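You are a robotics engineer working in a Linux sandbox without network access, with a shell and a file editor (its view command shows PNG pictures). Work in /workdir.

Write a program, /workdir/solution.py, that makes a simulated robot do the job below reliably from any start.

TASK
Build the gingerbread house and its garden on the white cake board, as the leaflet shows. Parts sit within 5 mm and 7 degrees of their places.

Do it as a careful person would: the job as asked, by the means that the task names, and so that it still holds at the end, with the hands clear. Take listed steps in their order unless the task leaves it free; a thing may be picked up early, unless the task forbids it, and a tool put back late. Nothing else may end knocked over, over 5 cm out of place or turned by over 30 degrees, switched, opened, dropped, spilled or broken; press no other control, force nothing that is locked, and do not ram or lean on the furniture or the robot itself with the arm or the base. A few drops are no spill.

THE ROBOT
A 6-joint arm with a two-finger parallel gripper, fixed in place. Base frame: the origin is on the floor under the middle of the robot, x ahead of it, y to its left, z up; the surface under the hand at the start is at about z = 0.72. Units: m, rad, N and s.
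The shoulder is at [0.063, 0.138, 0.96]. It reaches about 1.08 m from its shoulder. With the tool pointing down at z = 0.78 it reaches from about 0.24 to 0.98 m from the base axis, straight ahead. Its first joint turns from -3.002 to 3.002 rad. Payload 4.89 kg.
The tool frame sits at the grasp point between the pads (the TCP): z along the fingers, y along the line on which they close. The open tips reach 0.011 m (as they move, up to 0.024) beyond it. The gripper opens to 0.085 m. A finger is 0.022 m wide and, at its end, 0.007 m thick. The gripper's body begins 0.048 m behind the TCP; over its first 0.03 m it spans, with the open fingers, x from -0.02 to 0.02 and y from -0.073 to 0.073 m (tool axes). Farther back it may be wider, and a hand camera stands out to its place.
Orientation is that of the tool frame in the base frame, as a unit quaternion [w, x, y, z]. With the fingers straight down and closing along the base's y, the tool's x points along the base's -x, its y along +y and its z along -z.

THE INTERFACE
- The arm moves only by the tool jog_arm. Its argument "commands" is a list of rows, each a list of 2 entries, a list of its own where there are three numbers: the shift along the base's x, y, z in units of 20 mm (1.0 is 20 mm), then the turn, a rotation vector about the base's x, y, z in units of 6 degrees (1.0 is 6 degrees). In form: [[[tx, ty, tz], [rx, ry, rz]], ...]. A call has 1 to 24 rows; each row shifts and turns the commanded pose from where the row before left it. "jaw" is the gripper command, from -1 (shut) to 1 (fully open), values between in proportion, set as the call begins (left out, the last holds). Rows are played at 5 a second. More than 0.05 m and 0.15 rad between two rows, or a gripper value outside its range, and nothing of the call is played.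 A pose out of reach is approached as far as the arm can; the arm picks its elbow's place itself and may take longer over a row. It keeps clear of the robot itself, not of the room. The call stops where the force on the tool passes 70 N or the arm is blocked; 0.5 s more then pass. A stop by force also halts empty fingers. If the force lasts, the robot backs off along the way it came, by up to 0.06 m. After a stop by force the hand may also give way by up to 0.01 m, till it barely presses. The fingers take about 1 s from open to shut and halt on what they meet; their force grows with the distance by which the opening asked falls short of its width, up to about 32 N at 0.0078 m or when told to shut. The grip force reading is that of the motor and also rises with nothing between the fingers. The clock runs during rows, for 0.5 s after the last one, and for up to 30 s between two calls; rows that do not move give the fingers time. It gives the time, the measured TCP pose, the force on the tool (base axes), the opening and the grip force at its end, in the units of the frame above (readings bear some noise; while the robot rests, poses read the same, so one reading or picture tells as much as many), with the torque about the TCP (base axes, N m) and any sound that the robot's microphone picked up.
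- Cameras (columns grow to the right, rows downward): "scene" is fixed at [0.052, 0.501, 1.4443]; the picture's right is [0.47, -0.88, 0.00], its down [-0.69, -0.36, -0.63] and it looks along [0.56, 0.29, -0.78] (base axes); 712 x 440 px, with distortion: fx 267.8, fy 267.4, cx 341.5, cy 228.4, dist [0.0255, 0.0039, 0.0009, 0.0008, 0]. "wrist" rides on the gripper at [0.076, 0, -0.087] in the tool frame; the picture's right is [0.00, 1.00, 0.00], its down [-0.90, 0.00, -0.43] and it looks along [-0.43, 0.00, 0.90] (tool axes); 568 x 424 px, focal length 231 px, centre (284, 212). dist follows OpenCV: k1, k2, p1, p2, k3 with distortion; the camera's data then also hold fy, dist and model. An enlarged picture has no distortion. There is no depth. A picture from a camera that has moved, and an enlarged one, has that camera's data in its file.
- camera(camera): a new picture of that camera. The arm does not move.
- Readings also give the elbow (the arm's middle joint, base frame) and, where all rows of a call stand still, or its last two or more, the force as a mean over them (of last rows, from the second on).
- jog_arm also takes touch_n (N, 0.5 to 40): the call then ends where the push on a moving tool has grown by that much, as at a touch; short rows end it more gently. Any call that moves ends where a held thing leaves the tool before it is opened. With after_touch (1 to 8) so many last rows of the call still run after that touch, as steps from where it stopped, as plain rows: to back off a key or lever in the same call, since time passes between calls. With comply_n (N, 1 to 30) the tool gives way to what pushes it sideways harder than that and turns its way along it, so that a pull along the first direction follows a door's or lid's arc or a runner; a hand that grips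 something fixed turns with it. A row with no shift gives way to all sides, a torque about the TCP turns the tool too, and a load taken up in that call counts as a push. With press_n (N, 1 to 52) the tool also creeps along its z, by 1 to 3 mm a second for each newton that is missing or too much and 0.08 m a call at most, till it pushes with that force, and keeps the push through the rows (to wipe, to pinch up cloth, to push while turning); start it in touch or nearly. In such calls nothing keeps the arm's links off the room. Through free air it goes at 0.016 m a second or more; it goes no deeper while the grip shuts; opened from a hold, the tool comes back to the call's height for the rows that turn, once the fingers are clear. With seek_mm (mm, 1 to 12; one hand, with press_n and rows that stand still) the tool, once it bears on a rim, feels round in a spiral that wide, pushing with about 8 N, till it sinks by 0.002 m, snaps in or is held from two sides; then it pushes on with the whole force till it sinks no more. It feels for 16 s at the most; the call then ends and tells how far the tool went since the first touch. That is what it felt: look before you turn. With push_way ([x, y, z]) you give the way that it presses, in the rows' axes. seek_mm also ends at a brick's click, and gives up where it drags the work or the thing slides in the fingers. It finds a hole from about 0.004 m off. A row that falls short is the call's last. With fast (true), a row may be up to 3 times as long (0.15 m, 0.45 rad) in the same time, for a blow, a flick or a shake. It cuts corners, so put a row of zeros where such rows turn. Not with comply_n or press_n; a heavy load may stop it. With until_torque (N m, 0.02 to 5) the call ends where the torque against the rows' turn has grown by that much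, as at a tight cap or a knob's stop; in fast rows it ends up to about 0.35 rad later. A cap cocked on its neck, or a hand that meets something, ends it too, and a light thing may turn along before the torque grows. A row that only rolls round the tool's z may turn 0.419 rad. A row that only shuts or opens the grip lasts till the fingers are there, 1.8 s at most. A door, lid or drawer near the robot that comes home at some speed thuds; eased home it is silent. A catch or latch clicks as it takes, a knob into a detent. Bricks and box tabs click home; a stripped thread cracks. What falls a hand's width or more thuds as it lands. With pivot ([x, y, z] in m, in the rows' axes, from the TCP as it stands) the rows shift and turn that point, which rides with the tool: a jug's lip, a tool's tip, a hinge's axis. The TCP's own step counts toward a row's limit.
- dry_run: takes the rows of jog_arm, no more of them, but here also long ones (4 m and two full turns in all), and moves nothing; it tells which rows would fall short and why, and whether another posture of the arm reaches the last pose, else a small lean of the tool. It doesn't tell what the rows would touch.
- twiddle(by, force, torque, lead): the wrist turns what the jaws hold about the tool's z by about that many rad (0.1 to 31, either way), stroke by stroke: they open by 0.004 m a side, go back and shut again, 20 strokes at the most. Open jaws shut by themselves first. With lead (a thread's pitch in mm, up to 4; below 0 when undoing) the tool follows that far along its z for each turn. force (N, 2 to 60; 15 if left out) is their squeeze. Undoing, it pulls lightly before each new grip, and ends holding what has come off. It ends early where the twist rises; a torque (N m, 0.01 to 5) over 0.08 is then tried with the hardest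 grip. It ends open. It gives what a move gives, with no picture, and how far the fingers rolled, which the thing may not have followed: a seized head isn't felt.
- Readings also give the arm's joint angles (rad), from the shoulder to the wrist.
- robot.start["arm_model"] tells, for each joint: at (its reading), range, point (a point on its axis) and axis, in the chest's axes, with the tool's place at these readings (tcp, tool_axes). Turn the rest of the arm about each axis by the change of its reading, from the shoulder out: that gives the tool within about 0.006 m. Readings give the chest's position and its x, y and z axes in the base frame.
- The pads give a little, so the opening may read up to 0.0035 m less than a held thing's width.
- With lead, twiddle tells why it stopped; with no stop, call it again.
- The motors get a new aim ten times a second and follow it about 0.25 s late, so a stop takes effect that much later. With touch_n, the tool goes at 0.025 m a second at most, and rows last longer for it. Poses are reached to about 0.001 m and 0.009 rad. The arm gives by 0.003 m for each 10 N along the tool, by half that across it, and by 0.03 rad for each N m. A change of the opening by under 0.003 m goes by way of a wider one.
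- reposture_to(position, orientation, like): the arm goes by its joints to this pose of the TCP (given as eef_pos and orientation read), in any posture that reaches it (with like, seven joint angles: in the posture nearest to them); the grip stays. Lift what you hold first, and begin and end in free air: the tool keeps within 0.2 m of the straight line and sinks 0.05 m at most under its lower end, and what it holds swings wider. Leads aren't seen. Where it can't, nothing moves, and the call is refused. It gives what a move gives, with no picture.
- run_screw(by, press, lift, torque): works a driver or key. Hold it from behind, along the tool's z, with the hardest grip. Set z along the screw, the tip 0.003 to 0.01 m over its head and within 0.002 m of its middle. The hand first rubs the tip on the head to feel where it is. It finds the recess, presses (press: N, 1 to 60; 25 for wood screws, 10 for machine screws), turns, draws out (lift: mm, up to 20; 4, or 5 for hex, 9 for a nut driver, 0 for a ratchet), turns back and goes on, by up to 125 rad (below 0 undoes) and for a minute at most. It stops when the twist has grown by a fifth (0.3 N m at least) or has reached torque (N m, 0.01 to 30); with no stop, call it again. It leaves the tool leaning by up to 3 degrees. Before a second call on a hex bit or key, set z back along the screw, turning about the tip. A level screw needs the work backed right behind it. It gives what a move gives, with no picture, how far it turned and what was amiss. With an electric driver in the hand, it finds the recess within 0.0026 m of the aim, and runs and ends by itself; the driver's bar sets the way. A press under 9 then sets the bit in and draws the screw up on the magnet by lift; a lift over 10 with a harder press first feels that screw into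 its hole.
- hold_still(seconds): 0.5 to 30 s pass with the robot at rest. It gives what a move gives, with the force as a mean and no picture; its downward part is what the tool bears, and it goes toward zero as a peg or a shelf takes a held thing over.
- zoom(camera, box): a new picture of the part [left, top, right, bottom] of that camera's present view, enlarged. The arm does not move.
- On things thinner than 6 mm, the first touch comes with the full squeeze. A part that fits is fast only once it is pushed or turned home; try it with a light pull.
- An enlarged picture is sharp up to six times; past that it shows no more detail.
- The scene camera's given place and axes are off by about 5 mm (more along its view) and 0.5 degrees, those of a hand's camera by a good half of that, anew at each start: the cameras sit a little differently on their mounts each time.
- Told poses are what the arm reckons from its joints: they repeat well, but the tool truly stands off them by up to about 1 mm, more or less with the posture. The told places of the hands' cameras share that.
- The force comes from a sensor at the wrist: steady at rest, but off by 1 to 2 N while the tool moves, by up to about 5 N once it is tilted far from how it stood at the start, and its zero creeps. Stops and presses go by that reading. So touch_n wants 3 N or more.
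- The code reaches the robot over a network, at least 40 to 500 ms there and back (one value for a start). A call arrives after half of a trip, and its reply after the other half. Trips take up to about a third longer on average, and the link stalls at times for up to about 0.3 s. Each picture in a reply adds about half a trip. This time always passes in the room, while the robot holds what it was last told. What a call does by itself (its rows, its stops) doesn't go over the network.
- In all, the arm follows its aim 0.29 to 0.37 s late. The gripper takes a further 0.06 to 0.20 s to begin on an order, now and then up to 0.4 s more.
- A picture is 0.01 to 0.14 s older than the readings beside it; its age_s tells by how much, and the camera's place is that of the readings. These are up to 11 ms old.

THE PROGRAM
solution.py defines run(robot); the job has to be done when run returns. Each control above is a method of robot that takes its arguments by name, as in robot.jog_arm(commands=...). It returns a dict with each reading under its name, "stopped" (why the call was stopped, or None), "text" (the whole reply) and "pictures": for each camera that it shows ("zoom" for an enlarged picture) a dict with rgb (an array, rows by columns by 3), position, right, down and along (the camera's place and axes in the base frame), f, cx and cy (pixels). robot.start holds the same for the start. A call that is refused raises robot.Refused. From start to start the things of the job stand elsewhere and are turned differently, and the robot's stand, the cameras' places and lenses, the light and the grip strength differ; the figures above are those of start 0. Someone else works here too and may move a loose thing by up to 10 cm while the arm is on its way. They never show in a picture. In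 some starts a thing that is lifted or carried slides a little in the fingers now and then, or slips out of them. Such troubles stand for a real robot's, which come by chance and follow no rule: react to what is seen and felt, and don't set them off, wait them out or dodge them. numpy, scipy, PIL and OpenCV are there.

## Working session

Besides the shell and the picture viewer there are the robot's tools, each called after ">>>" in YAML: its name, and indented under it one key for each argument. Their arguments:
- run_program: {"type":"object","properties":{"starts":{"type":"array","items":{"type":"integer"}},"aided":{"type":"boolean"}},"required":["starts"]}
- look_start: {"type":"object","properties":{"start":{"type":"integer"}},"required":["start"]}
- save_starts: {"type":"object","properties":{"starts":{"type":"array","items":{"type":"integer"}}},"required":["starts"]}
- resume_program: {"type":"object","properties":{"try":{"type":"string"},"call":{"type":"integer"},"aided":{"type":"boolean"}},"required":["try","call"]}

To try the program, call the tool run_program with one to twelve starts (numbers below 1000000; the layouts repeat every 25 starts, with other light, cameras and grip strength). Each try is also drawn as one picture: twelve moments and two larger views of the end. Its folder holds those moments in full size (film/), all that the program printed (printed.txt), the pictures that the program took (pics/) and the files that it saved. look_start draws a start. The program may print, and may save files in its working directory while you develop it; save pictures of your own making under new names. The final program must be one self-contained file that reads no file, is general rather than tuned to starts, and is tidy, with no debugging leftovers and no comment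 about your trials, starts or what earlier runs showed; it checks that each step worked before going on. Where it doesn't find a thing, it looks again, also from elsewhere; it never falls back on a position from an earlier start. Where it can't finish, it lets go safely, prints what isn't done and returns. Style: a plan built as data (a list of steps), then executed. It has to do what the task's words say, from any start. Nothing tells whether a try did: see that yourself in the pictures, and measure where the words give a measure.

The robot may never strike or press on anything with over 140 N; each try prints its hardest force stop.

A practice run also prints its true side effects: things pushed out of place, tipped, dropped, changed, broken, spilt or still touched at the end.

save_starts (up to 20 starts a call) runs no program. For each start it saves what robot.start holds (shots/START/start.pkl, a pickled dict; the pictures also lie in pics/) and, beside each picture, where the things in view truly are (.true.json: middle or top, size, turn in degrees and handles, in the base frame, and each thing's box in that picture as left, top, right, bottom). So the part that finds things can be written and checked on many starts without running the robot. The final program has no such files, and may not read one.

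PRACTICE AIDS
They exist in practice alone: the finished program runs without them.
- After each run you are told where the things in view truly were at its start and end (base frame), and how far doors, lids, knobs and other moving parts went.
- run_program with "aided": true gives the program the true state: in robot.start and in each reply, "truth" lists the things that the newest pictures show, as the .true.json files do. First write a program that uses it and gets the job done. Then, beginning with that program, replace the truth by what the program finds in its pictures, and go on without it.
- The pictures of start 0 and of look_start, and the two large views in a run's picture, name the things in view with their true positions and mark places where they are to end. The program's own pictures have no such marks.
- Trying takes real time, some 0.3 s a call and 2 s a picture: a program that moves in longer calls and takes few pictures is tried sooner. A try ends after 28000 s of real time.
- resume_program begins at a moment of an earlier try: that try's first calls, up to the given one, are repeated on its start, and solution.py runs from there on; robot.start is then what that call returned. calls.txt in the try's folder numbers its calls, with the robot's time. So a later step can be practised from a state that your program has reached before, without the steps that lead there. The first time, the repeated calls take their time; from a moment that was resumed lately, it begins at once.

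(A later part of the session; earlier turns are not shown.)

```bash
cd /workdir/src; cat h_grasp.py j_job.py
```

```text
# ---------------------------------------------------------------- choosing grasps

@dataclass(eq=False)
class Pinch:
    """Where the pads may bear on a part (mm)."""
    spots: list             # points midway between the pads that they should cover
    ways: list              # the directions along which they may close
    width: float
    shut: float             # the opening asked for: a light grip, as biscuits snap, but one that the fingers are sure of
    open: float             # the opening to come and go with
    floor: float = -99      # the fingertips stay above this height of the part
    play: float = 0.7       # degrees by which the part may sit askew between the pads
    cost: float = 0
    edgewise: bool = False  # on a biscuit's edges: only to stand up one that lies

    def __post_init__(self):
        self.spots, self.floor = np.array(self.spots, float) * MM, self.floor * MM
        self.width, self.shut, self.open = self.width * MM, self.shut * MM, self.open * MM
        self.axes = [frame(np.column_stack([np.cross(way, down), way, down])) @ turn(0, angle, 0)
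                     for way in self.ways for down in [unit(np.cross(way, np.cross(way, UP)))]
                     for angle in np.arange(-180, 180, 10) * DEG]


ACROSS_X, ACROSS_Y = ([level(angle), -level(angle)] for angle in (0, np.pi / 2))
CORNERWISE = [level(angle * DEG) for angle in (40, 140, 220, 320)]
ALL_ROUND = [level(angle) for angle in np.arange(0, 360, 15) * DEG]


def by_the_faces(shape, depth):
    low = shape.high / MM - depth
    return Pinch([(x, 0, low + z) for x in (-6, 0, 6) for z in (3, 8, 13)], ACROSS_Y, 6, 4.55, 12)


def by_the_edges(width, height):
    return Pinch([(0, y, height) for y in (0.5, 2)], ACROSS_X, width, width - 1.6, min(width + 11, 85), play=2, edgewise=True)


PINCHES = {
    GABLE: [by_the_faces(GABLE, 40)],
    WALL: [by_the_faces(WALL, 22), by_the_edges(78, 38)],
    FENCE: [by_the_faces(FENCE, 20), by_the_edges(60, 26)],
    FOOT: [by_the_faces(FOOT, 30), by_the_edges(39.4, 38.5), by_the_edges(49.4, 20.5)],
    TIP: [by_the_faces(TIP, 18), by_the_edges(39.4, 24.5), by_the_edges(29.4, 41.5)],
    ROOF: [Pinch([(0, 0, z) for z in range(10, 17)], ALL_ROUND, 17.6, 15, 30, floor=7.5, play=2)],
    CHIMNEY: [Pinch([(x, 0, z) for x in (-5, 0, 5) for z in (22, 27, 32)], ACROSS_Y, 22.4, 20.2, 34),
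              Pinch([(0, y, z) for y in (-3, 0, 3) for z in (22, 27, 32)], ACROSS_X, 33.9, 31.7, 46, cost=0.3),
              Pinch([(0, 0, z) for z in (22, 27, 32)], CORNERWISE, 40.2, 37.7, 52, play=6, cost=4)],
    LOLLIPOP: [Pinch(np.vstack([np.eye(3), -np.eye(3)]) * 2.5 + BALL_AT * UP, ALL_ROUND, 21.8, 19, 28.5, play=4)],
    **{shape: [Pinch([(0, 0, z) for z in range(7, 13)], ALL_ROUND, 17.6, 15, 28, play=2)] for shape in GUMDROPS.values()},
}


@dataclass
class Transfer:
    """A way to take a part from where it is to a goal."""
    pinch: Pinch
    hold: np.ndarray        # the tool's pose in the part's frame
    goal: np.ndarray        # the part's pose at the end
    cost: float


HOVER = 0.022       # the gap under a load as it sets out and as it arrives
AWKWARD = 3.3       # the cost of a transfer above which a stop on the way is considered
PAD_PLACES = np.array([(aside, 0, depth) for aside in np.arange(-9, 10, 1.5) for depth in np.arange(0, 17, 0.75)]) * MM


def pads_on(pinch, axes, poses, obstacles):
    """The hold with those axes that covers the spots best, the fingertips staying free at all of the part's poses."""
    reach, middle = tip_reach(pinch.width), pinch.spots.mean(0)
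    spots = (pinch.spots - middle) @ axes[:3, :3] - PAD_PLACES[:, None]
    cover = np.clip(np.minimum(11 * MM - abs(spots[..., 0]), -spots[..., 2]) / (2.5 * MM), 0, 1).mean(1)
    costs = 4 * (1 - cover) + 12 * abs(PAD_PLACES[:, 0]) + 8 * PAD_PLACES[:, 2]
    tips = np.array([(x * 11 * MM, side * y, 0) for x in (-1, 0, 1) for side in (-1, 1)
                     for y in (pinch.width / 2, pinch.open / 2 + 7 * MM)])
    tips = middle + (PAD_PLACES[:, None] + tips) @ axes[:3, :3].T
    gaps = np.min([obstacles.gaps(carry(pose, tips).reshape(-1, 3), 0.01).reshape(len(tips), -1).min(1) for pose in poses], 0)
    costs = costs + 150 * np.maximum(3 * MM - gaps, 0) + 2 * (gaps < 1.3 * MM)
    costs[(gaps < 0.5 * MM) | (tips[..., 2].min(1) < pinch.floor) | (cover < 0.5)] = np.inf
    best = costs.argmin()
    return frame(axes[:3, :3], middle + axes[:3, :3] @ (PAD_PLACES[best] - reach * UP)), costs[best]


def stand_off(shape, transfer):
    """How far the tool draws back along its z to have the fingertips well clear of the part."""
    corners = carry(inverse(transfer.hold), shape.cloud)
    between = corners[(abs(corners[:, 0]) < 0.02) & (abs(corners[:, 1]) < transfer.pinch.open / 2 + 0.015)]
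    return tip_reach(transfer.pinch.width) - between[:, 2].min() + 0.012


def with_sag(points):
    """A load's points in the tool's frame, and those to which they may come as it slides in the fingers."""
    return np.vstack([points, points + 8 * MM * UP])


def stances(shape):
    """The ways in which a part may be left at a stop. A gumdrop may be left leaning, which is easier to reach."""
    return RESTS[shape][:1] + [(turn(0, 22 * DEG, 0), 2 * np.pi)] * (shape in GUMDROPS.values()) + RESTS[shape][1:]


def settled(shape, pose):
    """The pose that a part comes to when it is let go at a stop: a gumdrop that leans rocks upright."""
    if shape in GUMDROPS.values() and pose[2, 2] > 0.8:
        return patch_at(pose[:3, 3], carry(pose, shape.corners)[:, 2].min())
    return squared(shape, pose)


def strain(tool):
    """A cost for leaning the tool and for coming near the arm's limits; inf out of reach."""
    lean = angle_between(tool[:3, 2], -UP)
    joints = joints_for(tool) if lean < 72 * DEG else None
    if joints is None:
        return np.inf
    margin = np.minimum(joints - JOINT_RANGE[:, 0], JOINT_RANGE[:, 1] - joints)
    return (lean / (45 * DEG)) ** 2 + 8 * max(lean - 48 * DEG, 0) + 3 * np.maximum(0.35 - margin, 0).sum() + 0.04 * abs(joints[5])


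def remembered(method):
    """For a planner's questions about a pinch and a pose of the tool, which come up again and again."""
    def answer(self, pinch, tool, *more):
        key = (method, pinch, *np.round(tool[:3].ravel(), 4))
        if key not in self.answers:
            self.answers[key] = method(self, pinch, tool, *more)
        return self.answers[key]
    return answer


class Planner:
    """Finds ways to take one part from pose to pose among the other things."""

    def __init__(self, scene, thing):
        self.scene, self.shape, self.obstacles, self.answers = scene, thing.shape, Obstacles(scene, thing), {}
        self.surface = cKDTree(thing.shape.cloud)

    @remembered
    def toll(self, pinch, tool):
        cost = strain(tool)
        return cost if cost == np.inf else cost + 200 * max(-self.obstacles.room(tool, pinch.open), 0)

    @remembered
    def possible(self, pinch, tool, axes, pose, lift):
        """Whether the pinch can be made so on the part at that pose, the other end of the way left aside."""
        hold, cost = pads_on(pinch, axes, (pose,), self.obstacles)
        return cost < np.inf and self.room(Transfer(pinch, hold, pose, 0), pose, lift) > 0

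    def room(self, transfer, pose, lift):
        """The least gap round the hand as it comes to the part at a pose, and as it lifts it."""
        pinch, hold, balls = transfer.pinch, transfer.hold, hand_balls(transfer.pinch.open)
        way, tool = [hold] + line(hold, hold @ shift(0, 0, -stand_off(self.shape, transfer)), 0.012), pose @ hold
        return min([(self.surface.query(carry(hold, balls[:, :3]))[0] - balls[:, 3]).min()]
                   + [self.obstacles.room(pose @ step, pinch.open) for step in way]
                   + [self.obstacles.room(step, pinch.width) for step in line(tool, moved(tool, lift * UP), 0.015)])

    def passable(self, transfer, start, lifts):
        """Whether there are routes for the hand to come and to leave, and to carry the part."""
        pinch, tools = transfer.pinch, [pose @ transfer.hold for pose in (start, transfer.goal)]
        back = shift(0, 0, -stand_off(self.shape, transfer))
        load = with_sag(carry(inverse(transfer.hold), self.shape.sketch))
        return (self.obstacles.route(*(moved(tool, lift * UP) for tool, lift in zip(tools, lifts)), pinch.width, load)
                and self.obstacles.route(*(tool @ back for tool in tools), pinch.open))

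    def ranked_grasps(self, start, goal, final):
        """The grasps (cost, pinch, axes, rough hold, goal as spun) that may serve at both ends, by a rough cost."""
        ends, options = [goal @ spin for spin in spins(self.shape)], []
        for pinch in (pinch for pinch in PINCHES[self.shape] if not (pinch.edgewise and (final or start[2, 2] > 0.9))):
            for axes in pinch.axes:
                rough = frame(axes[:3, :3], pinch.spots.mean(0) - tip_reach(pinch.width) * axes[:3, 2])
                tool, blind = start @ rough, max(goal[2, :3] @ axes[:3, 0], 0)
                if self.shape is LOLLIPOP and goal[2, 2] > 0.9 and blind > 0.1:      # the ball would hide the stick
                    continue
                if abs(tool[2, 1]) < (0.72 if self.shape.flat else 0.45) and self.toll(pinch, tool) < np.inf:
                    cost = self.toll(pinch, tool) + 6 * tool[2, 1] ** 2 + pinch.cost + 0.3 * blind
                    options += [(cost + self.toll(pinch, end @ rough), pinch, axes, rough, end) for end in ends]
        return sorted((option for option in options if option[0] < 12), key=lambda option: option[0])

    def best_transfer(self, start, goal, final=True):
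        """The cheapest way in one grasp from start to a goal, which is the part's place or a stop; or None."""
        obstacles, best, patience = self.obstacles, None, 40 if final else 16
        lifts = [obstacles.lift_to_clear(self.shape, pose) + HOVER for pose in (start, goal)]
        for cost, pinch, axes, rough, end in self.ranked_grasps(start, goal, final):
            if patience <= 0 or best and cost >= best.cost:
                break
            ends = list(zip((start, end), lifts))
            if not all(self.possible(pinch, pose @ rough, axes, pose, lift) for pose, lift in ends):
                continue
            patience -= 2 if best else 1
            hold, fit_cost = pads_on(pinch, axes, (start, end), obstacles)
            transfer = Transfer(pinch, hold, end, cost + fit_cost)
            rooms = [self.room(transfer, pose, lift) for pose, lift in ends] if fit_cost < np.inf else [0]
            if min(rooms) > 0.2 * MM:
                back = hold @ shift(0, 0, -stand_off(self.shape, transfer))
                for room, pose in zip(rooms, (start, end)):
                    transfer.cost += 100 * max(3 * MM - room, 0) + 1.5 * (room < 0.8 * MM)
                    transfer.cost += 30 * max(0.016 - obstacles.room(pose @ back, pinch.open), 0)
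                transfer.cost += 3 * obstacles.masked(Thing(self.shape, end), carry(end @ hold, CAMERA[:3, 3]))
                if (best is None or transfer.cost < best.cost) and self.passable(transfer, start, lifts):
                    best = transfer
        return best

    def parking_places(self, tipped, period):
        """Poses in which the part could rest so on the pink board, with room all round; the handiest first."""
        if MAT not in self.scene.furniture:
            return []
        mat, places = self.scene.furniture[MAT].pose, []
        for yaw in np.arange(0, period, 45 * DEG) if period else [0]:
            lying = turn(0, 0, yaw) @ resting(self.shape, tipped)
            points, options = carry(lying, self.shape.sketch[:50]), []
            for x, y in product(np.arange(-0.09, 0.091, 0.02), np.arange(-0.1, 0.061, 0.02)):
                gap = min(self.obstacles.tree.query(carry(mat, points + (x, y, 0)), distance_upper_bound=0.06)[0].min(), 0.06)
                if gap > 0.012 and (abs(points[:, :2] + (x, y)) < (0.125, 0.135)).all():
                    options.append((gap - 0.05 * np.hypot(x + 0.02, y + 0.03), mat @ shift(x, y, 0) @ lying))
            places += sorted(options, key=lambda option: -option[0])[:1]
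        return [pose for _, pose in sorted(places, key=lambda place: -place[0])]

    def next_transfer(self, start, goal, stops=2):
        """The first transfer on a way to the goal with at most so many stops on the pink board; or None.

        Its cost is that of the worst transfer on the way; a stop is made only where going direct is awkward.
        """
        best, ways = self.best_transfer(start, goal), stances(self.shape)[:1 if start[2, 2] > 0.9 else None]
        for further in range(stops):
            for place in (place for stance in ways for place in self.parking_places(*stance)):
                if best and (best.cost < AWKWARD or further or self.shape.flat):
                    return best
                first = self.best_transfer(start, place, final=False)
                onward = first and self.next_transfer(settled(self.shape, first.goal), goal, further)
                if onward:
                    first.cost = max(first.cost - first.pinch.cost, onward.cost) + 0.6
                    best = first if best is None or first.cost < best.cost else best
        return best


# ---------------------------------------------------------------- the job

OUT_OF_REACH = "no part for it can be found and reached"
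SECOND_TRIES = np.array([(0, 0), (0, 0), (0.5, 0.45), (-0.5, -0.45), (0, 0), (0.8, -0.8), (-0.8, 0.8), (0, 0.4), (0, -0.4)]) * MM


class Builder(Handler):
    """Carries out the steps."""

    def __init__(self, robot):
        super().__init__(robot)
        self.done, self.begun, self.stops = {}, set(), Counter()

    def goal_of(self, step):
        return (self.done[step.over].pose if step.over else self.scene.board) @ step.place

    def build(self, step):
        """Gets a part into the step's place; returns None, or why it could not."""
        if not all(name in self.done for name in step.needs):
            return "what it rests on is not there"
        troubles = []
        while len(troubles) < 12 and troubles.count(OUT_OF_REACH) < 3:
            try:
                if self.attempt(step):
                    return None
                troubles.append("its part did not come to sit right")
            except (Trouble, self.arm.robot.Refused) as trouble:
                troubles.append(str(trouble))
                with suppress(Trouble, self.arm.robot.Refused):
                    self.recover()
        return troubles[-1]

    def attempt(self, step):
        """Takes a part to the step's place, or to a stop on the way there; returns whether the step is done."""
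        if step in self.begun and self.scene.missing(step.shape) and self.found_in_place(step):
            return True
        thing, transfer = self.choose(step)
        final = error_of(step.shape, transfer.goal, self.goal_of(step))[0] < MM
        self.take(thing, transfer)
        if final:
            self.begun.add(step)
            return self.check(step, self.insert(step, transfer.goal))
        self.stops[step] += 1
        self.park(transfer.goal)
        return False

    def found_in_place(self, step):
        """Whether a part that was lost from sight sits in the step's place after all."""
        self.begun.remove(step)
        self.scene.parts.append(Thing(step.shape, self.goal_of(step)))
        return self.check(step, self.scene.parts[-1])

    def choose(self, step):
        """A loose part for the step, freshly seen, and the way to take it."""
        scene, goal = self.scene, self.goal_of(step)
        if not scene.loose(step.shape) and scene.missing(step.shape):
            self.hunt([], [step.shape])
        for thing in sorted(scene.loose(step.shape), key=lambda part: (
                np.linalg.norm(part.middle - goal[:3, 3]) > 0.1, np.linalg.norm(part.middle - AXIS))):
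            found, _ = self.sight(thing, slack_of((4, 4, 1), (0.7, 0.7, 5) if thing.standing else 5), 0.6)
            if found.merit < 0.5:
                self.lose(thing)
                raise Trouble("its part was not where it had been")
            thing.pose = squared(step.shape, found.pose)
            planner = Planner(scene, thing)
            direct = self.stops[step] >= 2 and planner.best_transfer(thing.pose, goal)
            transfer = direct or planner.next_transfer(thing.pose, goal)
            if transfer:
                return thing, transfer
        raise Trouble(OUT_OF_REACH)

    def squared_to(self, goal):
        """The goal as spun to suit the load, if the hand has room there."""
        goal = nearest_spin(self.load.shape, goal, self.held.pose)
        if Obstacles(self.scene).room(self.tool_for(goal), self.load.pinch.open) < -2 * MM:
            raise Trouble("its part sat askew in the fingers")
        return goal

    def park(self, goal):
        """Sets the load down on the pink board."""
        load = self.load
        lift = Obstacles(self.scene).lift_to_clear(load.shape, goal)
        self.travel(self.tool_for(moved(goal, (lift + HOVER) * UP)), load.room)
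        self.sight_load(goal, 0.05, "fresh")
        if not self.feel_in(self.squared_to(goal), lift + 3 * MM, 0.0):
            raise Trouble("its part could not be set down on the way")
        thing = self.release()
        thing.pose = settled(thing.shape, thing.pose)

    def insert(self, step, planned):
        """Brings the load into the step's place and lets go of it; returns the thing."""
        arm, load, long = self.arm, self.load, step.shape in (GABLE, WALL, FENCE)
        lift = Obstacles(self.scene).lift_to_clear(load.shape, planned)
        aside = self.vantage(moved(planned, (lift + 4 * MM) * UP)) if load.shape.flat else np.zeros(3)
        self.travel(self.tool_for(moved(planned, aside + (lift + HOVER) * UP)), load.room)
        goal = self.sight_goal(step, 0.09, "fresh")
        for count, nudge in enumerate(SECOND_TRIES if long else SECOND_TRIES[:2]):
            self.lower(moved(goal, aside + (lift + (4 if step.socket else 12) * MM) * UP), 4 * MM, 4)
            if step.socket or count:
                goal = self.sight_goal(step, 0.05, "bumped" if count else "slight")
            if (self.tuck_in(moved(goal, nudge @ self.ways), lift) if long
                    else self.feel_in(goal, lift + 4 * MM * (not step.socket), step.socket)):
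                return self.release()
            arm.go(moved(arm.aim, (lift + 8 * MM - self.height_over(goal)) * UP), 4 * MM)
        raise Trouble("its part would not go into its place")

    def sight_goal(self, step, radius, doubt):
        """Looks at the load and at its place in one picture, so that the camera's errors cancel; returns the goal."""
        view = self.sight_load(self.goal_of(step), radius, doubt)
        if not self.track_board(view, doubt != "slight"):
            view = self.arm.picture()
            found = self.sight_board(view, self.hidden(view))
            if found is None:
                raise Trouble("the cake board was not where it had been")
            far = np.linalg.norm(step_between(self.scene.board, found.pose) / slack_of(8, 3)) > 1
            self.scene.move_board(found.pose)
            if far:
                raise Trouble("the cake board had been moved")
            view = self.sight_load(self.goal_of(step), radius, "slight")
            self.track_board(view, True)
        if step.over:
            foot = self.done[step.over]
            slack = slack_of((0.8, 0.8, 0.3), (0.2, 0.2, 1))
            found = refit(self.scene, foot, [view], slack, (2, 1, 0.4), self.hidden(view, foot))
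            foot.pose = found.pose if found.good(0.5, 12) else foot.pose
        return self.squared_to(self.goal_of(step))

    def track_board(self, view, loosely):
        """Mends the cake board's pose from a view; returns False if it plainly is not where it was."""
        search = ((slack_of((2, 2, 0.6), (0.1, 0.1, 0.7)), (3, 1.5, 0.6), 3.5 * MM) if loosely
                  else (slack_of((0.8, 0.8, 0.5), (0.1, 0.1, 0.3)), (1.5, 0.6), 0))
        found = self.follow_board(view, self.hidden(view), *search)
        if found.good(0.6, 8):
            self.scene.move_board(found.pose)
        return found.sought < 30 or found.share > 0.6

    def check(self, step, thing):
        """Looks whether a part sits in the step's place, and notes it."""
        thing.pose, thing.state = nearest_spin(step.shape, self.goal_of(step), thing.pose), "placed"
        found, view = self.sight(thing, slack_of((1, 0.8, 1), (0.7, 1.5, 0.7)) if thing.standing else slack_of(2, 3), 0.6)
        self.track_board(view, True)
        if sits_right(step.shape, found.pose, self.goal_of(step)) if found.merit > 0.42 else found.fill > 0.85:
            self.done[step.name] = thing
            return True
        thing.state = "loose"
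        self.done.pop(step.name, None)
        if found.merit > 0.42:
            thing.pose = found.pose
        else:
            self.lose(thing)
        return False


def run(robot):
    builder = Builder(robot)
    try:
        builder.survey()
    except Trouble as trouble:
        print(f"Nothing is built: {trouble}.")
        return
    faults = {step: builder.build(step) for step in PLAN}
    for step, why in faults.items():
        if why:
            print(f"Not done: {step.name} ({why}).")
    if not any(faults.values()):
        print("The house and its garden are built.")
```

```bash
cd /workdir/src; cat i_hand.py; cat ../dev/spy.py ../dev/mk.sh ../dev/t54.py ../dev/only.py
```

```text
# ---------------------------------------------------------------- taking and setting down

ALONG, ACROSS, BOTH = np.array([1, 0]), np.array([0, 1]), np.array([1, 1])      # level ways, as the pads lie
FEELERS = np.array([(1, 0), (-1, 0), (0, 1), (0, -1), (2, 0), (-2, 0), (1, 1), (-1, -1), (1, -1), (-1, 1),
                    (0, 2), (0, -2)])


@dataclass
class Load:
    """What the hand holds."""
    shape: Shape
    pinch: Pinch
    pose: np.ndarray        # in the tool's frame
    source: np.ndarray      # where it was taken from
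    grasp: np.ndarray       # the tool's pose there

    @property
    def points(self):
        return carry(self.pose, self.shape.sketch)

    @property
    def room(self):
        return with_sag(self.points)


def free_ways(shape, height):
    """The ways in which a part that has landed so high may be off; a tree tip has two ledges that tell."""
    if shape is TIP and 0.015 < height < 0.04:
        return ALONG if height > 26.5 * MM else ACROSS
    return BOTH


class Handler(Surveyor):
    """Takes parts and sets them down."""

    def __init__(self, robot):
        super().__init__(robot)
        self.load = None

    @property
    def held(self):
        return Thing(self.load.shape, self.arm.pose @ self.load.pose)

    @property
    def ways(self):
        """The level directions along the pads, towards the camera, and across them."""
        across = unit(self.arm.aim[:3, 1] * (1, 1, 0))
        return np.array([np.cross(UP, across), across])

    def tool_for(self, pose):
        return pose @ inverse(self.load.pose)

    def holds(self, pinch):
        return self.arm.squeeze > 1.2 and self.arm.opening > pinch.width - 3.5 * MM

    def take(self, thing, transfer):
        arm, scene, pinch = self.arm, self.scene, transfer.pinch
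        back = shift(0, 0, -stand_off(thing.shape, transfer))
        arm.ready(pinch.open)
        self.travel(thing.pose @ transfer.hold @ back)
        view = arm.picture(np.vstack([thing.corners, disc(thing.middle, 0.025)]))
        turns = (2, 0.2, 2) if thing.standing else (1, 1, 2)
        found = refit(scene, thing, [view], slack_of((1.5, 2, 0.4), turns), (4, 3, 1.5, 0.6))
        if found.merit < 0.25 and found.share < 0.5:
            raise Trouble("its part was not under the hand")
        thing.pose = nearest_spin(thing.shape, found.pose, thing.pose)
        grasp = thing.pose @ transfer.hold
        arm.follow([grasp @ back])
        if arm.go(grasp, 4 * MM, touch_n=5):
            if np.linalg.norm(step_between(arm.pose, grasp)[:3]) > 2.5 * MM:
                arm.go(grasp @ back, 0.01)
                raise Trouble("the fingers met something")
            arm.follow([moved(arm.aim, 0.7 * MM * UP)])
        arm.grip(pinch.shut)
        if arm.crash or not self.holds(pinch) or arm.opening > pinch.width + 3 * MM:
            thing.state = "broken" if arm.crash else "loose"
            arm.grip(pinch.open)
            arm.go(grasp @ back, 0.01)
            raise Trouble("the fingers did not get hold of its part")
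        hold = nudged(transfer.hold, offset(grasp, arm.pose) * (1, 0, 1, 0, 1, 0))      # the pads centre the part
        scene.parts.remove(thing)
        self.load = Load(thing.shape, pinch, inverse(hold), thing.pose, arm.pose)
        lift = Obstacles(scene).lift_to_clear(thing.shape, thing.pose)
        if arm.go(moved(arm.aim, (lift + HOVER) * UP), 5 * MM):
            raise Trouble(arm.stopped)

    def sight_load(self, goal, radius, doubt):
        """A picture of the load and of so much round its goal; mends the load's pose in the hand."""
        arm, load = self.arm, self.load
        if not self.holds(load.pinch):
            raise Trouble("its part slipped out of the fingers")
        view = arm.picture(np.vstack([self.held.corners, disc(goal[:3, 3], radius)]), 1.12)
        found = fit_held(self.scene, self.held, load.pinch, view, doubt)
        if found.good(0.35, 8):
            load.pose = inverse(arm.pose) @ found.pose
        return view

    def hidden(self, view, but=None):
        """The scene's mask, with the load."""
        mask = self.scene.hidden(view, but)
        if self.load:
            outline = view.silhouette(self.load.shape.solids, view.tool @ self.load.pose)
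            mask |= cv2.dilate(outline, np.ones((7, 7), np.uint8))
        return {view: mask}

    def vantage(self, pose):
        """A shift from a pose of the load that bares what is under it to the camera, if there is room for one."""
        tool, obstacles = self.tool_for(pose), Obstacles(self.scene)
        along, across = unit(tool[:3, :2].T * (1, 1, 0))
        for by in (toward * along + aside * across for toward in (0.012, 0) for aside in (0.013, -0.013)):
            if obstacles.clear(line(tool, moved(tool, by), 3 * MM), self.arm.opening, self.load.points, 3 * MM):
                return by
        return np.zeros(3)

    def lower(self, pose, stride=1.2 * MM, touch_n=3):
        """Moves the load gently to a pose and rests there; returns whether it touched something on the way."""
        tool = self.tool_for(pose)
        stopped = self.arm.follow(line(self.arm.aim, tool, stride, 0.02) + [tool] * 2, touch_n=touch_n)
        if not self.holds(self.load.pinch):
            raise Trouble("its part slipped out of the fingers")
        return bool(stopped)

    def steer(self, pose, ways, point=(0, 0, 0)):
        """Brings the load to a pose, and a point of it exactly so in those ways; returns False at a touch.

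        The joints stick on small moves, so each correction comes with a run-up.
        """
        if self.lower(pose, 4 * MM, 4):
            return False
        arm, axes = self.arm, np.vstack([self.ways * ways[:, None], UP])
        for _ in range(4):
            miss = axes @ (carry(pose, point) - carry(self.held.pose, point))
            if (abs(miss) < np.array([0.3, 0.3, 0.7]) * MM).all():
                break
            mended = moved(arm.aim, 0.8 * miss @ axes)
            arm.follow([moved(mended, 3 * MM * axes.sum(0))] + [mended] * 3)
            arm.aim = self.tool_for(pose)
        return True

    def height_over(self, goal):
        return self.held.pose[2, 3] - goal[2, 3]

    def tuck_in(self, goal, lift):
        """Leads a long biscuit into its slot: one corner first, slid to the slot's end, and then the other."""
        arm, half, obstacles = self.arm, self.load.shape.half_base, Obstacles(self.scene)

        def corner(end, along, height, tilt):
            raised = goal @ shift(end * along * MM, 0, (SLOT_DEEP + height) * MM)
            return pivoted(raised, (end * half, 0, 0), turn(0, end * tilt * DEG, 0))

        tilt, depth = (5, 2.8) if self.load.shape is FENCE else (3, 2)
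        end = max((1, -1), key=lambda end: obstacles.room(self.tool_for(corner(end, 1.2, -depth, tilt)), arm.opening))
        if lift > 2 * SLOT_DEEP * MM:       # a wall has to pass between the gables first
            if not self.steer(moved(goal, (lift + MM) * UP), BOTH) or self.lower(corner(end, 0, 4, 0), 1.7 * MM):
                return False
        if not self.steer(corner(end, -1.2, 2, tilt), BOTH, (end * half, 0, 0)):
            return False
        arm.follow([arm.aim] * 4)
        free = arm.force[2]
        if self.lower(corner(end, -1.2, -depth, tilt), 0.8 * MM) or arm.force[2] > free + 1.8:
            return False
        way = [arm.aim] + [self.tool_for(corner(end, *stage))
                           for stage in ((0.9, -depth, tilt), (0.9, -depth, 0), (0.9, -4, 0), (0, -4, 0))]
        arm.follow([pose for a, b in zip(way, way[1:]) for pose in line(a, b, MM, 0.012)] + way[-1:] * 2)
        return arm.force[2] < free + 4 and self.lower(moved(goal, -3 * MM * UP)) and self.height_over(goal) < 3 * MM

    def feel_in(self, goal, lift, socket):
        """Lowers the load to its goal; where it lands on a rim, it is raised, set a little aside and tried again."""
        shape = self.load.shape
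        spots, ways, hover, ledge = [np.zeros(3)], BOTH, lift + MM, np.inf
        while spots:
            spot = spots.pop(0)
            if not self.steer(moved(goal, spot + hover * UP), ways * bool(socket)):
                return False
            touched = (self.lower(moved(goal, spot + (hover - 5.5 * MM) * UP), 0.6 * MM)
                       or self.lower(moved(goal, spot - 5 * MM * UP)))
            height = self.height_over(goal)
            if height < np.clip(socket / 2, (4.5 if shape is CHIMNEY else 3) * MM, 6 * MM):
                return touched or not socket
            if height < ledge - 3 * MM and socket:
                ways, stride = free_ways(shape, height), (0.75 if shape.flat else 1.3) * MM
                spots = [spot + stride * feeler @ self.ways for feeler in FEELERS if (feeler * ways == feeler).all()]
                if shape is LOLLIPOP and abs(height - socket) < 5 * MM:
                    self.slide_along_sight(height - socket)
                    spots.insert(0, spot)
                ledge = self.height_over(goal)
            hover = ledge + 2.5 * MM
            self.arm.go(moved(self.arm.aim, 2.5 * MM * UP))
        return False

    def slide_along_sight(self, lower):
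        """The load's foot was felt to be so much lower than thought: it is farther along the camera's line of sight."""
        pose = self.held.pose
        sight = pose[:3, 3] - carry(self.arm.pose, CAMERA[:3, 3])
        self.load.pose = inverse(self.arm.pose) @ moved(pose, sight * lower / -sight[2])

    def release(self):
        """Opens the fingers and draws them back; returns the thing that was held."""
        arm, load, thing = self.arm, self.load, self.held
        self.scene.parts.append(thing)
        self.load = None
        arm.grip(load.pinch.open)
        back = stand_off(load.shape, Transfer(load.pinch, inverse(load.pose), thing.pose, 0))
        arm.go(arm.aim @ shift(0, 0, -back), 8 * MM)
        return thing

    def put_back(self):
        """Sets the load down where it was taken, with the hand as it stood then."""
        load = self.load

        def place():
            pose = load.grasp @ load.pose
            lowest = [carry(each, load.shape.corners)[:, 2].min() for each in (load.source, pose)]
            return pose if load.shape is LOLLIPOP else moved(pose, (lowest[0] - lowest[1]) * UP)

        lift = Obstacles(self.scene).lift_to_clear(load.shape, place())
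        self.travel(self.tool_for(moved(place(), (lift + HOVER) * UP)), load.room)
        self.sight_load(load.source, 0.03, "bumped")
        if not self.feel_in(place(), lift + 3 * MM, RAIL_HIGH * Thing(load.shape, load.source).standing):
            self.lower(moved(self.held.pose, -0.03 * UP))
        self.release().pose = load.source

    def recover(self):
        """After trouble: gets the hand empty and free."""
        arm = self.arm
        if self.load and not arm.follow([arm.aim]) and self.holds(self.load.pinch):
            with suppress(Trouble):
                self.put_back()
        if self.load and self.holds(self.load.pinch):
            with suppress(Trouble):
                self.lower(moved(self.held.pose, -0.3 * UP), 3 * MM)
        if self.load:
            self.lose(self.release())


# ================================================================ SPY (development only)
import pickle, time, traceback, warnings
warnings.filterwarnings('ignore',message='Gimbal')
T0=time.time()
class Abort(Exception): pass
LOG=open('log.txt','w'); EVENTS=[]; STATE=dict(pic=0,calls=0,b=None)
def log(*a):
    print(*a,file=LOG); LOG.flush()
def r3(v,k=1e3,n=1): return (np.asarray(v)*k).round(n).tolist()
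def shw(T): return r3(T[:3,3]), np.degrees(Rotation.from_matrix(T[:3,:3]).as_euler('xyz')).round(1).tolist()
def dif(a,b,at=(0,0,0)):
    return r3(carry(b,at)-carry(a,at),1e3,2), np.degrees(step_between(a,b)[3:]).round(1).tolist()
def wrap(owner,name):
    def deco(f):
        old=getattr(owner,name) if isinstance(owner,type) else owner[name]
        def new(*a,**k): return f(old,*a,**k)
        if isinstance(owner,type): setattr(owner,name,new)
        else: owner[name]=new
        return new
    return deco
def snapshot(b):
    sc=b.scene; ld=getattr(b,'load',None)
    return dict(things=[(t.shape.name,t.pose.copy(),t.state) for t in list(sc.furniture.values())+sc.parts],wall=sc.wall,top=sc.top,
                seat=b.arm.lens.seat,mount=b.arm.lens.mount,white=b.arm.lens.white,calls=STATE['calls'],pic=STATE['pic'],aim=b.arm.aim,
                load=ld and (ld.shape.name,PINCHES[ld.shape].index(ld.pinch),ld.pose,ld.source))
def event(kind,**k):
    EVENTS.append(dict(kind=kind,**snapshot(STATE['b']),**k))
def dump(): pickle.dump(EVENTS,open('events.pkl','wb'))
@wrap(Surveyor,'__init__')
def _(old,self,robot):
    STATE['b']=self; old(self,robot)
@wrap(Arm,'note')
def _(old,self,reply):
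    old(self,reply)
    if reply is not self.robot.start: STATE['calls']+=1
    if STATE['calls']>1300 or time.time()-T0>6000: raise Abort('cap')
    for l in reply['text'].split('\n'):
        if 'heard' in l: log('      !!',l)
@wrap(Arm,'follow')
def _(old,self,poses,**o):
    r=old(self,poses,**o)
    if r and 'as much as was asked' not in r or r and o.get('touch_n')==5 or ('jaw' in o and o['jaw'] not in (1,-1) and self.squeeze>1): log('      c%d t%.0f follow'%(STATE['calls'],self.reply['clock']),len(poses),{k:(round((v+1)*42.5,1) if k=='jaw' else v) for k,v in o.items()},'z %.1f'%(self.pose[2,3]*1e3),'F',self.force.round(1).tolist(),'open %.1f sq %.1f'%(self.opening*1e3,self.squeeze),(r or '')[:90])
    return r
@wrap(Arm,'picture')
def _(old,self,*a,**k):
    v=old(self,*a,**k); STATE['pic']+=1; STATE['calls']+=1; v.index=STATE['pic']; v.call=STATE['calls']; v.opening=self.opening
    return v
def vinfo(views): return [(v.call,v.opening) for v in views]
@wrap(Surveyor,'survey')
def _(old,self):
    t=time.process_time()
    try: old(self)
    finally:
        sc=self.scene; log('SURVEY done c%d t%.0f cpu %.0f'%(STATE['calls'],self.arm.reply['clock'],time.process_time()-t),'seat',r3(offset(np.eye(4),self.arm.lens.seat)),'white',self.arm.lens.white.round(2),'missing',[s.name for s in KIT if sc.missing(s)],'wall',sc.wall is not None and shw(sc.wall))
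        for t in list(sc.furniture.values())+sc.parts: log('    ',t.shape.name,r3(t.middle),shw(t.pose)[1])
        event('survey'); dump()
@wrap(Surveyor,'search_round')
def _(old,self,point,radius):
    n=len(self.scene.parts); r=old(self,point,radius)
    log('   search_round c%d'%STATE['calls'],r3(point,1e3,0),round(radius,2),'found',[(p.shape.name,r3(p.middle,1e3,0)) for p in self.scene.parts[n:]],'leads',len(r)); return r
@wrap(Surveyor,'sight')
def _(old,self,thing,*a,**k):
    STATE['sighted']=old(self,thing,*a,**k); return STATE['sighted']
@wrap(globals(),'refit')
def _(old,scene,thing,views,slack,reaches,hidden=None,guesses=()):
    f=old(scene,thing,views,slack,reaches,hidden,guesses); m=f.merit
    if hidden is None or thing.state=='placed':
        log('   refit c%d'%views[0].call,thing.shape.name,'merit %.2f fill %.2f n %d/%d'%(m,f.fill,f.count,f.sought),'moved',*dif(thing.pose,f.pose,thing.shape.body))
        event('refit',name=thing.shape.name,views=vinfo(views),prior=thing.pose,fitted=f.pose,slack=slack,reaches=reaches)
    return f
@wrap(Planner,'next_transfer')
def _(old,self,start,goal,stops=2):
    t=time.process_time(); tr=old(self,start,goal,stops); thing=Thing(self.shape,start)
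    if stops==2:
        if tr:
            a,b=thing.pose@tr.hold,tr.goal@tr.hold
            log('   plan cpu %.1f'%(time.process_time()-t),'from',r3(thing.middle,1e3,0),'up %.2f'%thing.pose[2,2],'lean %.0f>%.0f cost %.2f'%(angle_between(a[:3,2],-UP)/DEG,angle_between(b[:3,2],-UP)/DEG,tr.cost),'hold',*shw(tr.hold),'PARK' if np.linalg.norm(tr.goal[:3,3]-goal[:3,3])>MM else '')
        else: log('   plan NONE cpu %.1f'%(time.process_time()-t)); event('noplan',name=thing.shape.name,prior=thing.pose,goal=goal)
    return tr
@wrap(globals(),'fit_held')
def _(old,*a,**k):
    f=old(*a,**k); STATE['fit']=f; return f
@wrap(globals(),'fit_board')
def _(old,*a,**k):
    f=old(*a,**k); STATE['fitb']=f; return f
@wrap(Handler,'steer')
def _(old,self,pose,ways,point=(0,0,0)):
    c=STATE['calls']; r=old(self,pose,ways,point)
    log('   steer c%d n %d'%(STATE['calls'],STATE['calls']-c),'miss',r3(np.vstack([self.ways,UP])@(carry(self.held.pose,point)-carry(pose,point)),1e3,2),'yaw %.2f'%(step_between(pose,self.held.pose)[5]/DEG),'F',self.arm.force.round(1).tolist(),'' if r else 'TOUCHED'); return r
@wrap(Handler,'lower')
def _(old,self,pose,*a,**k):
    r=old(self,pose,*a,**k); g=STATE.get('goal')
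    if g is not None and not (a and a[0]>3*MM): log('   lower c%d'%STATE['calls'],'TOUCH' if r else 'free','at',r3(np.vstack([self.ways,UP])@(self.held.pose[:3,3]-g[:3,3])),'F',self.arm.force.round(1).tolist(),'sq %.1f'%self.arm.squeeze)
    return r
@wrap(Handler,'tuck_in')
def _(old,self,goal,lift):
    STATE['goal']=goal; r=old(self,goal,lift); log('   TUCK',bool(r),'h %.1f'%(self.height_over(goal)*1e3),'F',self.arm.force.round(1).tolist()); STATE['goal']=None; return r
@wrap(Handler,'feel_in')
def _(old,self,goal,*a):
    STATE['goal']=goal; r=old(self,goal,*a); log('   FEEL',bool(r),'h %.1f'%(self.height_over(goal)*1e3)); STATE['goal']=None; return r
@wrap(Handler,'put_back')
def _(old,self):
    log('   PUTBACK c%d'%STATE['calls']); return old(self)
@wrap(Handler,'sight_load')
def _(old,self,*a,**k):
    ld=self.load; before=ld.pose; v=old(self,*a,**k); f=STATE['fit']; T=self.arm.pose
    log('   load c%d share %.2f n %d'%(v.call,f.share,f.count),'grip pt',r3(carry(ld.pose,ld.pinch.spots.mean(0))-carry(before,ld.pinch.spots.mean(0)),1e3,2),'turn(tool)',np.degrees(step_between(before,ld.pose)[3:]).round(1).tolist(),'foot(world)',dif(T@before,T@ld.pose)[0])
    event('load',name=ld.shape.name,views=vinfo([v]),prior=T@before,fitted=T@ld.pose)
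    return v
@wrap(Builder,'track_board')
def _(old,self,view,*a,**k):
    before=self.scene.board; r=old(self,view,*a,**k); f=STATE['fitb']
    log('   board c%d share %.2f n %d'%(view.call,f.share,f.count),*dif(before,self.scene.board),r)
    event('board',views=vinfo([view]),prior=before,fitted=self.scene.board)
    return r
@wrap(Handler,'release')
def _(old,self,*a,**k):
    st=STATE.get('step'); now=self.arm.pose@self.load.pose
    return old(self,*a,**k)
@wrap(Builder,'check')
def _(old,self,step,thing,*a,**k):
    r=old(self,step,thing,*a,**k); f=STATE['sighted'][0]; d,an=error_of(thing.shape,f.pose,self.goal_of(step))
    log('   CHECK',step.name,r,'%.1f mm %.1f deg'%(d*1e3,an/DEG),'merit %.2f'%f.merit,*shw(inverse(self.scene.board)@f.pose)); return r
@wrap(Builder,'attempt')
def _(old,self,step,*a,**k):
    STATE['step']=step
    log('STEP',step.name,'c%d t%.0f real %.0f'%(STATE['calls'],self.arm.reply['clock'],time.time()-T0)); event('attempt',step=step.name); dump()
    try: return old(self,step,*a,**k)
    except (Trouble,self.arm.robot.Refused) as e:
        log('   TROUBLE',type(e).__name__,e); raise
@wrap(Builder,'build')
def _(old,self,step):
    why=old(self,step)
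    if why:
        log('FAILED',step.name,why); STATE['fails']=STATE.get('fails',0)+1
        if STATE['fails']>2: raise Abort(step.name+': '+why)
    return why
@wrap(globals(),'run')
def _(old,robot):
    t=time.time()
    try: old(robot)
    except Abort as e: log('ABORT',e); print('ABORT',e)
    except Exception:
        log(traceback.format_exc()); print(traceback.format_exc()[-400:])
    finally:
        log('END c%d t%.0f real %.0f'%(STATE['calls'],STATE['b'].arm.reply['clock'],time.time()-t)); event('end'); dump()
#!/bin/bash
# mk.sh exp.py : solution.py = src + experiment
cd /workdir; cat src/*.py "$@" > solution.py; python3 -c "import ast;ast.parse(open('/workdir/solution.py').read())"
"""t54.py RUN:call... : in-hand picture, prior (red) and fitted (green)"""
from ev import *
ims=[]
NEW='-n' in sys.argv
for a in [a for a in sys.argv[1:] if a!='-n']:
    r,c=a.split(':'); c=int(c); E=events(r)
    e=next(e for e in E if e['kind'] in('load','refit') and e['views'][0][0]==c); v=view_of(r,c,lens_of(e),e['views'][0][1]); sh=NAMES[e['name']]
    if NEW: e=dict(e,fitted=fit_held(scene_of(e),Thing(sh,e['prior']),PINCHES[sh][e['load'][1]],v,'fresh').pose); print(a,(step_between(inverse(v.tool)@e['prior'],inverse(v.tool)@e['fitted'])[3:]/DEG).round(1))
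    z=2; im=cv2.resize(np.clip(v.rgb[:,:,::-1]*bright(v)*1.1,0,255).astype(np.uint8),None,fx=z,fy=z,interpolation=cv2.INTER_CUBIC)
    raw=im.copy(); outline(im,v,sh,e['prior'],(0,0,255),z); outline(im,v,sh,e['fitted'],(0,255,0),z); im=cv2.addWeighted(im,0.6,raw,0.4,0)
    q=v.project(np.vstack([carry(e[k],sh.corners) for k in('prior','fitted')]))*z; p=(q.min(0)+q.max(0))/2; h=int(np.ptp(q,axis=0).max()*0.62)
    im=cv2.rotate(cv2.resize(cv2.getRectSubPix(im,(2*h,2*h),tuple(map(float,p))),(330,330),interpolation=cv2.INTER_AREA),cv2.ROTATE_180)
    cv2.putText(im,a,(4,16),0,0.55,(0,0,0),3); cv2.putText(im,a,(4,16),0,0.55,(255,255,255),1); ims.append(im)
vis.mosaic(ims,'/workdir/pics/m.png',min(4,len(ims)))

PLAN[:] = [s for s in PLAN if s.shape in (FENCE, FOOT)]
```

```bash
cd /workdir/dev; cat ev.py lib.py t56.py st.py; ls ../runs | tail -30
```

```text
"""ev.py RUN call [call...] : overlays of the fits at those calls"""
from lib import *
import pickle,sys,glob
from PIL import Image
NAMES={s.name:s for s in list(KIT)+[BOARD,RACK,MAT,LEAFLET]}
def rundir(r): return r if os.path.isdir(r) else sorted(glob.glob(f'/workdir/runs/{r}' if '_' in r else f'/workdir/runs/*_start{r}'))[-1]
def events(r): return pickle.load(open(rundir(r)+'/events.pkl','rb'))
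def scene_of(e):
    sc=Scene(); sc.top=e['top']; sc.wall=e['wall']; sc.clutter=0
    for n,p,placed in e['things']:
        sh=NAMES[n]
        if sh in KIT: sc.parts.append(Thing(sh,p,{True:'placed',False:'loose'}.get(placed,placed)))
        else: sc.furniture[sh]=Thing(sh,p)
    return sc
def lens_of(e):
    l=Lens(); l.seat,l.mount,l.white=e['seat'],e['mount'],e['white']; return l
@lru_cache(None)
def picfiles(d):
    calls=[int(l.split()[0]) for l in open(d+'/calls.txt') if l.split()[-1] in ('zoom','camera')]
    files=sorted((f for f in glob.glob(d+'/pics/*.png') if not os.path.basename(f).startswith('000_')),key=lambda f:int(os.path.basename(f).split('_')[0]))
    if len(calls)!=len(files): print('pictures',len(files),'calls',len(calls))
    return dict(zip(calls,files))
def view_of(r,call,lens,opening=0.085):
    p=picfiles(rundir(r))[call]; d=json.load(open(p[:-4]+'.json'))
    d['rgb']=np.array(Image.open(p).convert('RGB')); v=View(d,lens,opening); v.call=call; return v
def nearest(E,call): 
    return min(E,key=lambda e:abs(e['calls']-call))
def outline(im,v,shape,pose,col,z=1):
    eye=carry(inverse(pose),v.pose[:3,3])
    for s in shape.solids:
        a,b=s.rim(eye)
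        for p,q in zip(v.project(carry(pose,a)),v.project(carry(pose,b))):
            cv2.line(im,tuple(np.clip(p*z*8,-3e4,3e4).astype(int)),tuple(np.clip(q*z*8,-3e4,3e4).astype(int)),col,1,cv2.LINE_AA,3)
def bright(v): return float(np.clip(150/np.percentile(v.rgb.mean(2),75),1,3))
def picture(r,call,E=None,z=1):
    E=E or events(r); es=[e for e in E if any(c==call for c,_ in e.get('views',[]))]
    e=es[0] if es else nearest(E,call); op=dict(e.get('views',[])).get(call,0.085)
    v=view_of(r,call,lens_of(e),op); sc=scene_of(e); marks=[]; pose=np.eye(4)
    if es and 'name' in e:
        sh=NAMES[e['name']]; pose=e['fitted']; th=next((t for t in sc.parts if np.allclose(t.pose,e['prior'])),None)
        marks=outline_marks(v,sh.solids,pose,2.5,sc.hidden(v,th) if th else v.hand,floor_under(sc,th) if th else -np.inf)
    im=overlay(v,marks,pose,gain=bright(v),z=z)
    if es and 'name' in e and len(sum([list(m.weights) for m in marks],[]))<25: outline(im,v,sh,pose,(255,0,255),z)
    cv2.putText(im,str(call),(4,16),0,0.55,(0,0,0),3); cv2.putText(im,str(call),(4,16),0,0.55,(255,255,255),1)
    return im
if __name__=='__main__':
    r=sys.argv[1]; E=events(r); ims=[picture(r,int(c),E) for c in sys.argv[2:]]
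    vis.mosaic(ims,'/workdir/pics/m.png',2 if len(ims) in (2,4) else 3,True,scale=1 if len(ims)<=4 else 0.8)
import glob,sys,os
sys.path.insert(0,'/workdir/dev')
_src=''.join(open(p).read() for p in sorted(glob.glob('/workdir/src/*.py')))
open('/workdir/dev/_built.py','w').write(_src)
from _built import *
import vis,json,time
def overlay(view,marks_or_none,pose,solids=None,gain=1.4,z=2):
    im=cv2.resize(np.clip(view.rgb[:,:,::-1]*gain,0,255).astype(np.uint8),None,fx=z,fy=z,interpolation=cv2.INTER_LINEAR)
    for c in cv2.findContours(view.hand,cv2.RETR_LIST,cv2.CHAIN_APPROX_NONE)[0]: cv2.polylines(im,[c*z],True,(255,128,0),1)
    for m in marks_or_none:
        u=view.project(carry(pose,m.points)); e=m.errors(pose)
        for p,w,ee in zip(u,m.weights,e):
            cv2.circle(im,(int(p[0]*z),int(p[1]*z)),1,(0,255,0) if w>0 and abs(ee)<1.2 else (0,255,255) if w>0 else (0,0,255),-1)
    return im
def show(T): return (T[:3,3]*1e3).round(2).tolist(), np.degrees(Rotation.from_matrix(T[:3,:3]).as_euler('xyz')).round(2).tolist()
"""in-hand fits again for non-flat loads: the first picture of each carry"""
from ev import *
for g in sys.argv[1:]:
  for d in sorted(glob.glob(f'/workdir/runs/{g}*')):
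    out=[]; first=True; T=0
    for e in events(d):
        if e['kind']=='attempt': first=True
        if e['kind']!='load' or NAMES[e['name']].flat or not first: continue
        first=False; sh=NAMES[e['name']]; c,op=e['views'][0]; v=view_of(d,c,lens_of(e),op); sc=scene_of(e)
        t0=time.time(); f=fit_held(sc,Thing(sh,e['prior']),PINCHES[sh][e['load'][1]],v,'fresh'); T=max(T,time.time()-t0)
        dd=np.linalg.norm(f.pose[:3,3]-e['fitted'][:3,3]); mv=np.linalg.norm(f.pose[:3,3]-e['prior'][:3,3])
        if dd>1*MM or f.share<0.75: out.append('%d%s d%.1f mv%.1f %d/%d'%(c,e['name'][:3],dd*1e3,mv*1e3,f.count,f.sought))
    print(d[-3:],'t%.1f'%T,' | '.join(out),flush=True)
"""st.py RUNPREFIX [filter] [-a]: one line per attempt that was not smooth (-a: all)"""
import sys,glob,re
args=[a for a in sys.argv[1:] if a!='-a']; every='-a' in sys.argv
flt=args[1] if len(args)>1 else ''
for d in sorted(glob.glob(f'/workdir/runs/{args[0]}*')):
    txt=open(d+'/log.txt').read(); smooth=0; tag=d.split('start')[-1]
    for blk in txt.split('\nSTEP ')[1:]:
        L=blk.split('\n'); name,c0=re.match(r'(.*) c(\d+)',L[0]).groups()
        if not re.search(flt,name): continue
        out=[]; rough=False; n=0
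        for l in L[1:]:
            m=re.search(r'lean (\d+)>(\d+)',l)
            if m: out.append('%s>%s%s'%(*m.groups(),'P' if 'PARK' in l else ''))
            m=re.search(r'load c(\d+) share (\S+) n \d+ grip pt \[(.*?)\] turn\(tool\) \[(.*?)\]',l)
            if m and len([o for o in out if o.startswith('L')])<1:
                g=[float(x) for x in m.group(3).split(',')]; t=[float(x) for x in m.group(4).split(',')]
                out.append('L%s(%s|%s)'%(m.group(1),' '.join('%.1f'%x for x in g),m.group(4).replace(',',''))); rough|=max(map(abs,g))>2.2 or max(map(abs,t))>4
            m=re.search(r'lower c\d+ TOUCH at \[(.*?)\]',l)
            if m: out.append('@%.1f'%float(m.group(1).split(',')[2])); n+=1
            if 'TOUCHED' in l: out.append('steerT')
            m=re.search(r'(TUCK|FEEL) False h (\S+)',l)
            if m: out.append('X'+m.group(2)); rough=True
            m=re.search(r'CHECK .* (True|False) (\S+) mm (\S+) deg',l)
            if m: out.append('%s %s/%s'%(m.group(1)[0],m.group(2),m.group(3))); rough|=m.group(1)=='False'
            if 'TROUBLE' in l: out.append('TR:'+l.split('Trouble',1)[-1][:40]); rough=True
            if '!!' in l: out.append(l.strip()[:50]); rough=True
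            if 'PUTBACK' in l: out.append('PB')
        if every or rough or n>1: print(tag,'c'+c0,name.replace('lollipop','lol').replace('right','R').replace('left','L').replace('tree ',''),*out)
        else: smooth+=1
    print(tag,'smooth',smooth,*[l[:90] for l in txt.split('\n') if l.startswith(('ABORT','END','Traceback','FAILED'))])
024_start550
025_start550
026_start550
026_start553
026_start554
026_start559
027_start575
027_start576
027_start578
027_start587
028_start600
028_start603
028_start608
028_start609
028_start614
028_start617
028_start619
028_start622
029_start600
030_start0
031_start628
031_start630
031_start631
031_start632
031_start633
031_start634
031_start635
031_start636
031_start644
031_start647
```

```bash
cd /workdir/dev; python3 st.py 031 lollipop -a | cut -c1-200 | grep -v smooth; python3 t54.py -n 632:246 609:263
```

```text
628 c226 L lol 25>40 L241(0.3 0.1 0.2|11.4 -35.8 -4.6) @11.6 @12.8 @12.8 @12.7 @12.6 @12.4 @12.2 @12.3 @12.0 @11.7 @11.4 @11.4 @11.2 @11.0 X13.5 @0.1 T 2.9/0.2
628 c321 R lol 9>18P L333(-0.1 0.1 0.1|-0.2 1.0 -0.7) @-0.4
628 c338 R lol 43>40 L352(0.3 0.1 0.2|-0.3 -0.0 0.2) @-0.2 T 2.6/2.6
630 c202 L lol 9>8P L215(0.2 -0.5 0.3|-0.0 0.0 -0.7) @-0.1
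630 c219 L lol 42>40 L233(0.3 -0.3 0.2|-0.1 -0.0 0.1) @0.9 T 1.2/1.6
630 c243 R lol 21>40 L255(-0.1 -0.1 -0.0|12.9 -35.8 -5.1) @10.1 @12.8 @12.5 @12.0 @12.0 @10.7 @9.9 @12.5 @11.8 X-5.1 TR: its part sat askew in the fingers PB @-0.8
630 c324 R lol TR: its part was not where it had been
630 c335 R lol 33>50 TR: no free way
630 c339 R lol 3>2P L352(1.2 -0.5 0.6|0.0 0.1 -0.2) @-0.2
630 c357 R lol 42>40 L371(0.3 -0.2 0.2|0.4 -0.1 -0.3) @0.8 T 0.8/0.3
631 c239 L lol 30>40 L252(-0.0 0.1 -0.1|-0.2 2.6 0.2) @-0.1 T 0.1/0.2
631 c266 R lol 36>40 L280(0.4 0.1 0.2|0.1 0.4 -0.1) @-0.2 T 0.2/0.3
632 c231 L lol 29>40 L246(0.6 0.1 0.2|-0.6 4.6 0.5) @12.2 @0.0 T 3.8/0.2
632 c261 R lol 33>40 TR: stopped in row 5: the held thing left t
632 c281 R lol 33>40 L295(-0.6 0.0 -0.1|-0.5 3.8 0.4) @15.1 @-0.1 T 2.5/0.7
633 c310 L lol 12>8P L322(0.4 -0.2 0.6|0.0 7.9 -0.5) @0.7
633 c326 L lol 41>40 L340(-0.4 -0.1 -0.2|0.1 -0.1 -0.0) @0.2 T 2.6/0.5
633 c356 R lol 39>40 L374(-0.4 -0.1 -0.2|-0.2 -0.6 0.2) @12.1 @0.5 T 3.4/1.0
634 c256 L lol 41>40 L269(-0.1 -0.2 -0.1|1.0 0.7 -0.8) @1.0 T 0.6/0.2
634 c279 R lol 30>40 L292(-0.0 -0.1 0.1|-0.3 -0.4 0.3) @0.7 T 1.8/1.7
635 c243 L lol 32>40 L256(0.2 -0.3 0.2|0.5 -1.3 -0.4) @0.2 T 0.9/0.3
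635 c267 R lol 30>50 L280(0.3 -0.3 0.2|-0.2 1.0 0.2) @0.1 T 3.6/0.7
636 c284 L lol 15>8P L296(-1.1 0.1 -0.5|0.1 -9.5 -1.5) @-1.1
636 c301 L lol 42>40 L315(0.2 0.1 0.2|-0.0 -0.1 -0.0) @0.4 T 0.4/0.1
636 c328 R lol 16>8P L340(-0.2 0.2 -0.2|0.1 -1.4 0.3) @-1.1
636 c346 R lol 42>40 L360(0.6 0.0 0.4|0.5 -0.3 -0.4) @0.3 T 0.8/0.2
644 c223 L lol 35>40 L237(-0.3 0.2 0.0|-0.9 6.1 0.9) @13.6 @12.9 @13.0 @0.0 T 2.6/2.1
644 c262 R lol 34>40 L277(-0.6 0.1 -0.2|-0.2 -2.7 0.2) @12.6 @0.1 T 0.9/0.1
647 c215 L lol 39>40 L228(-0.4 0.1 -0.4|-0.5 0.8 0.4) @0.5 T 3.2/1.5
647 c242 R lol 41>40 L256(-0.2 0.1 -0.1|-0.3 -1.7 0.2) @0.9 T 1.5/1.9
632:246 [-0.6 -8.8  0.4]
609:263 [-0.   7.5 -0. ]
```

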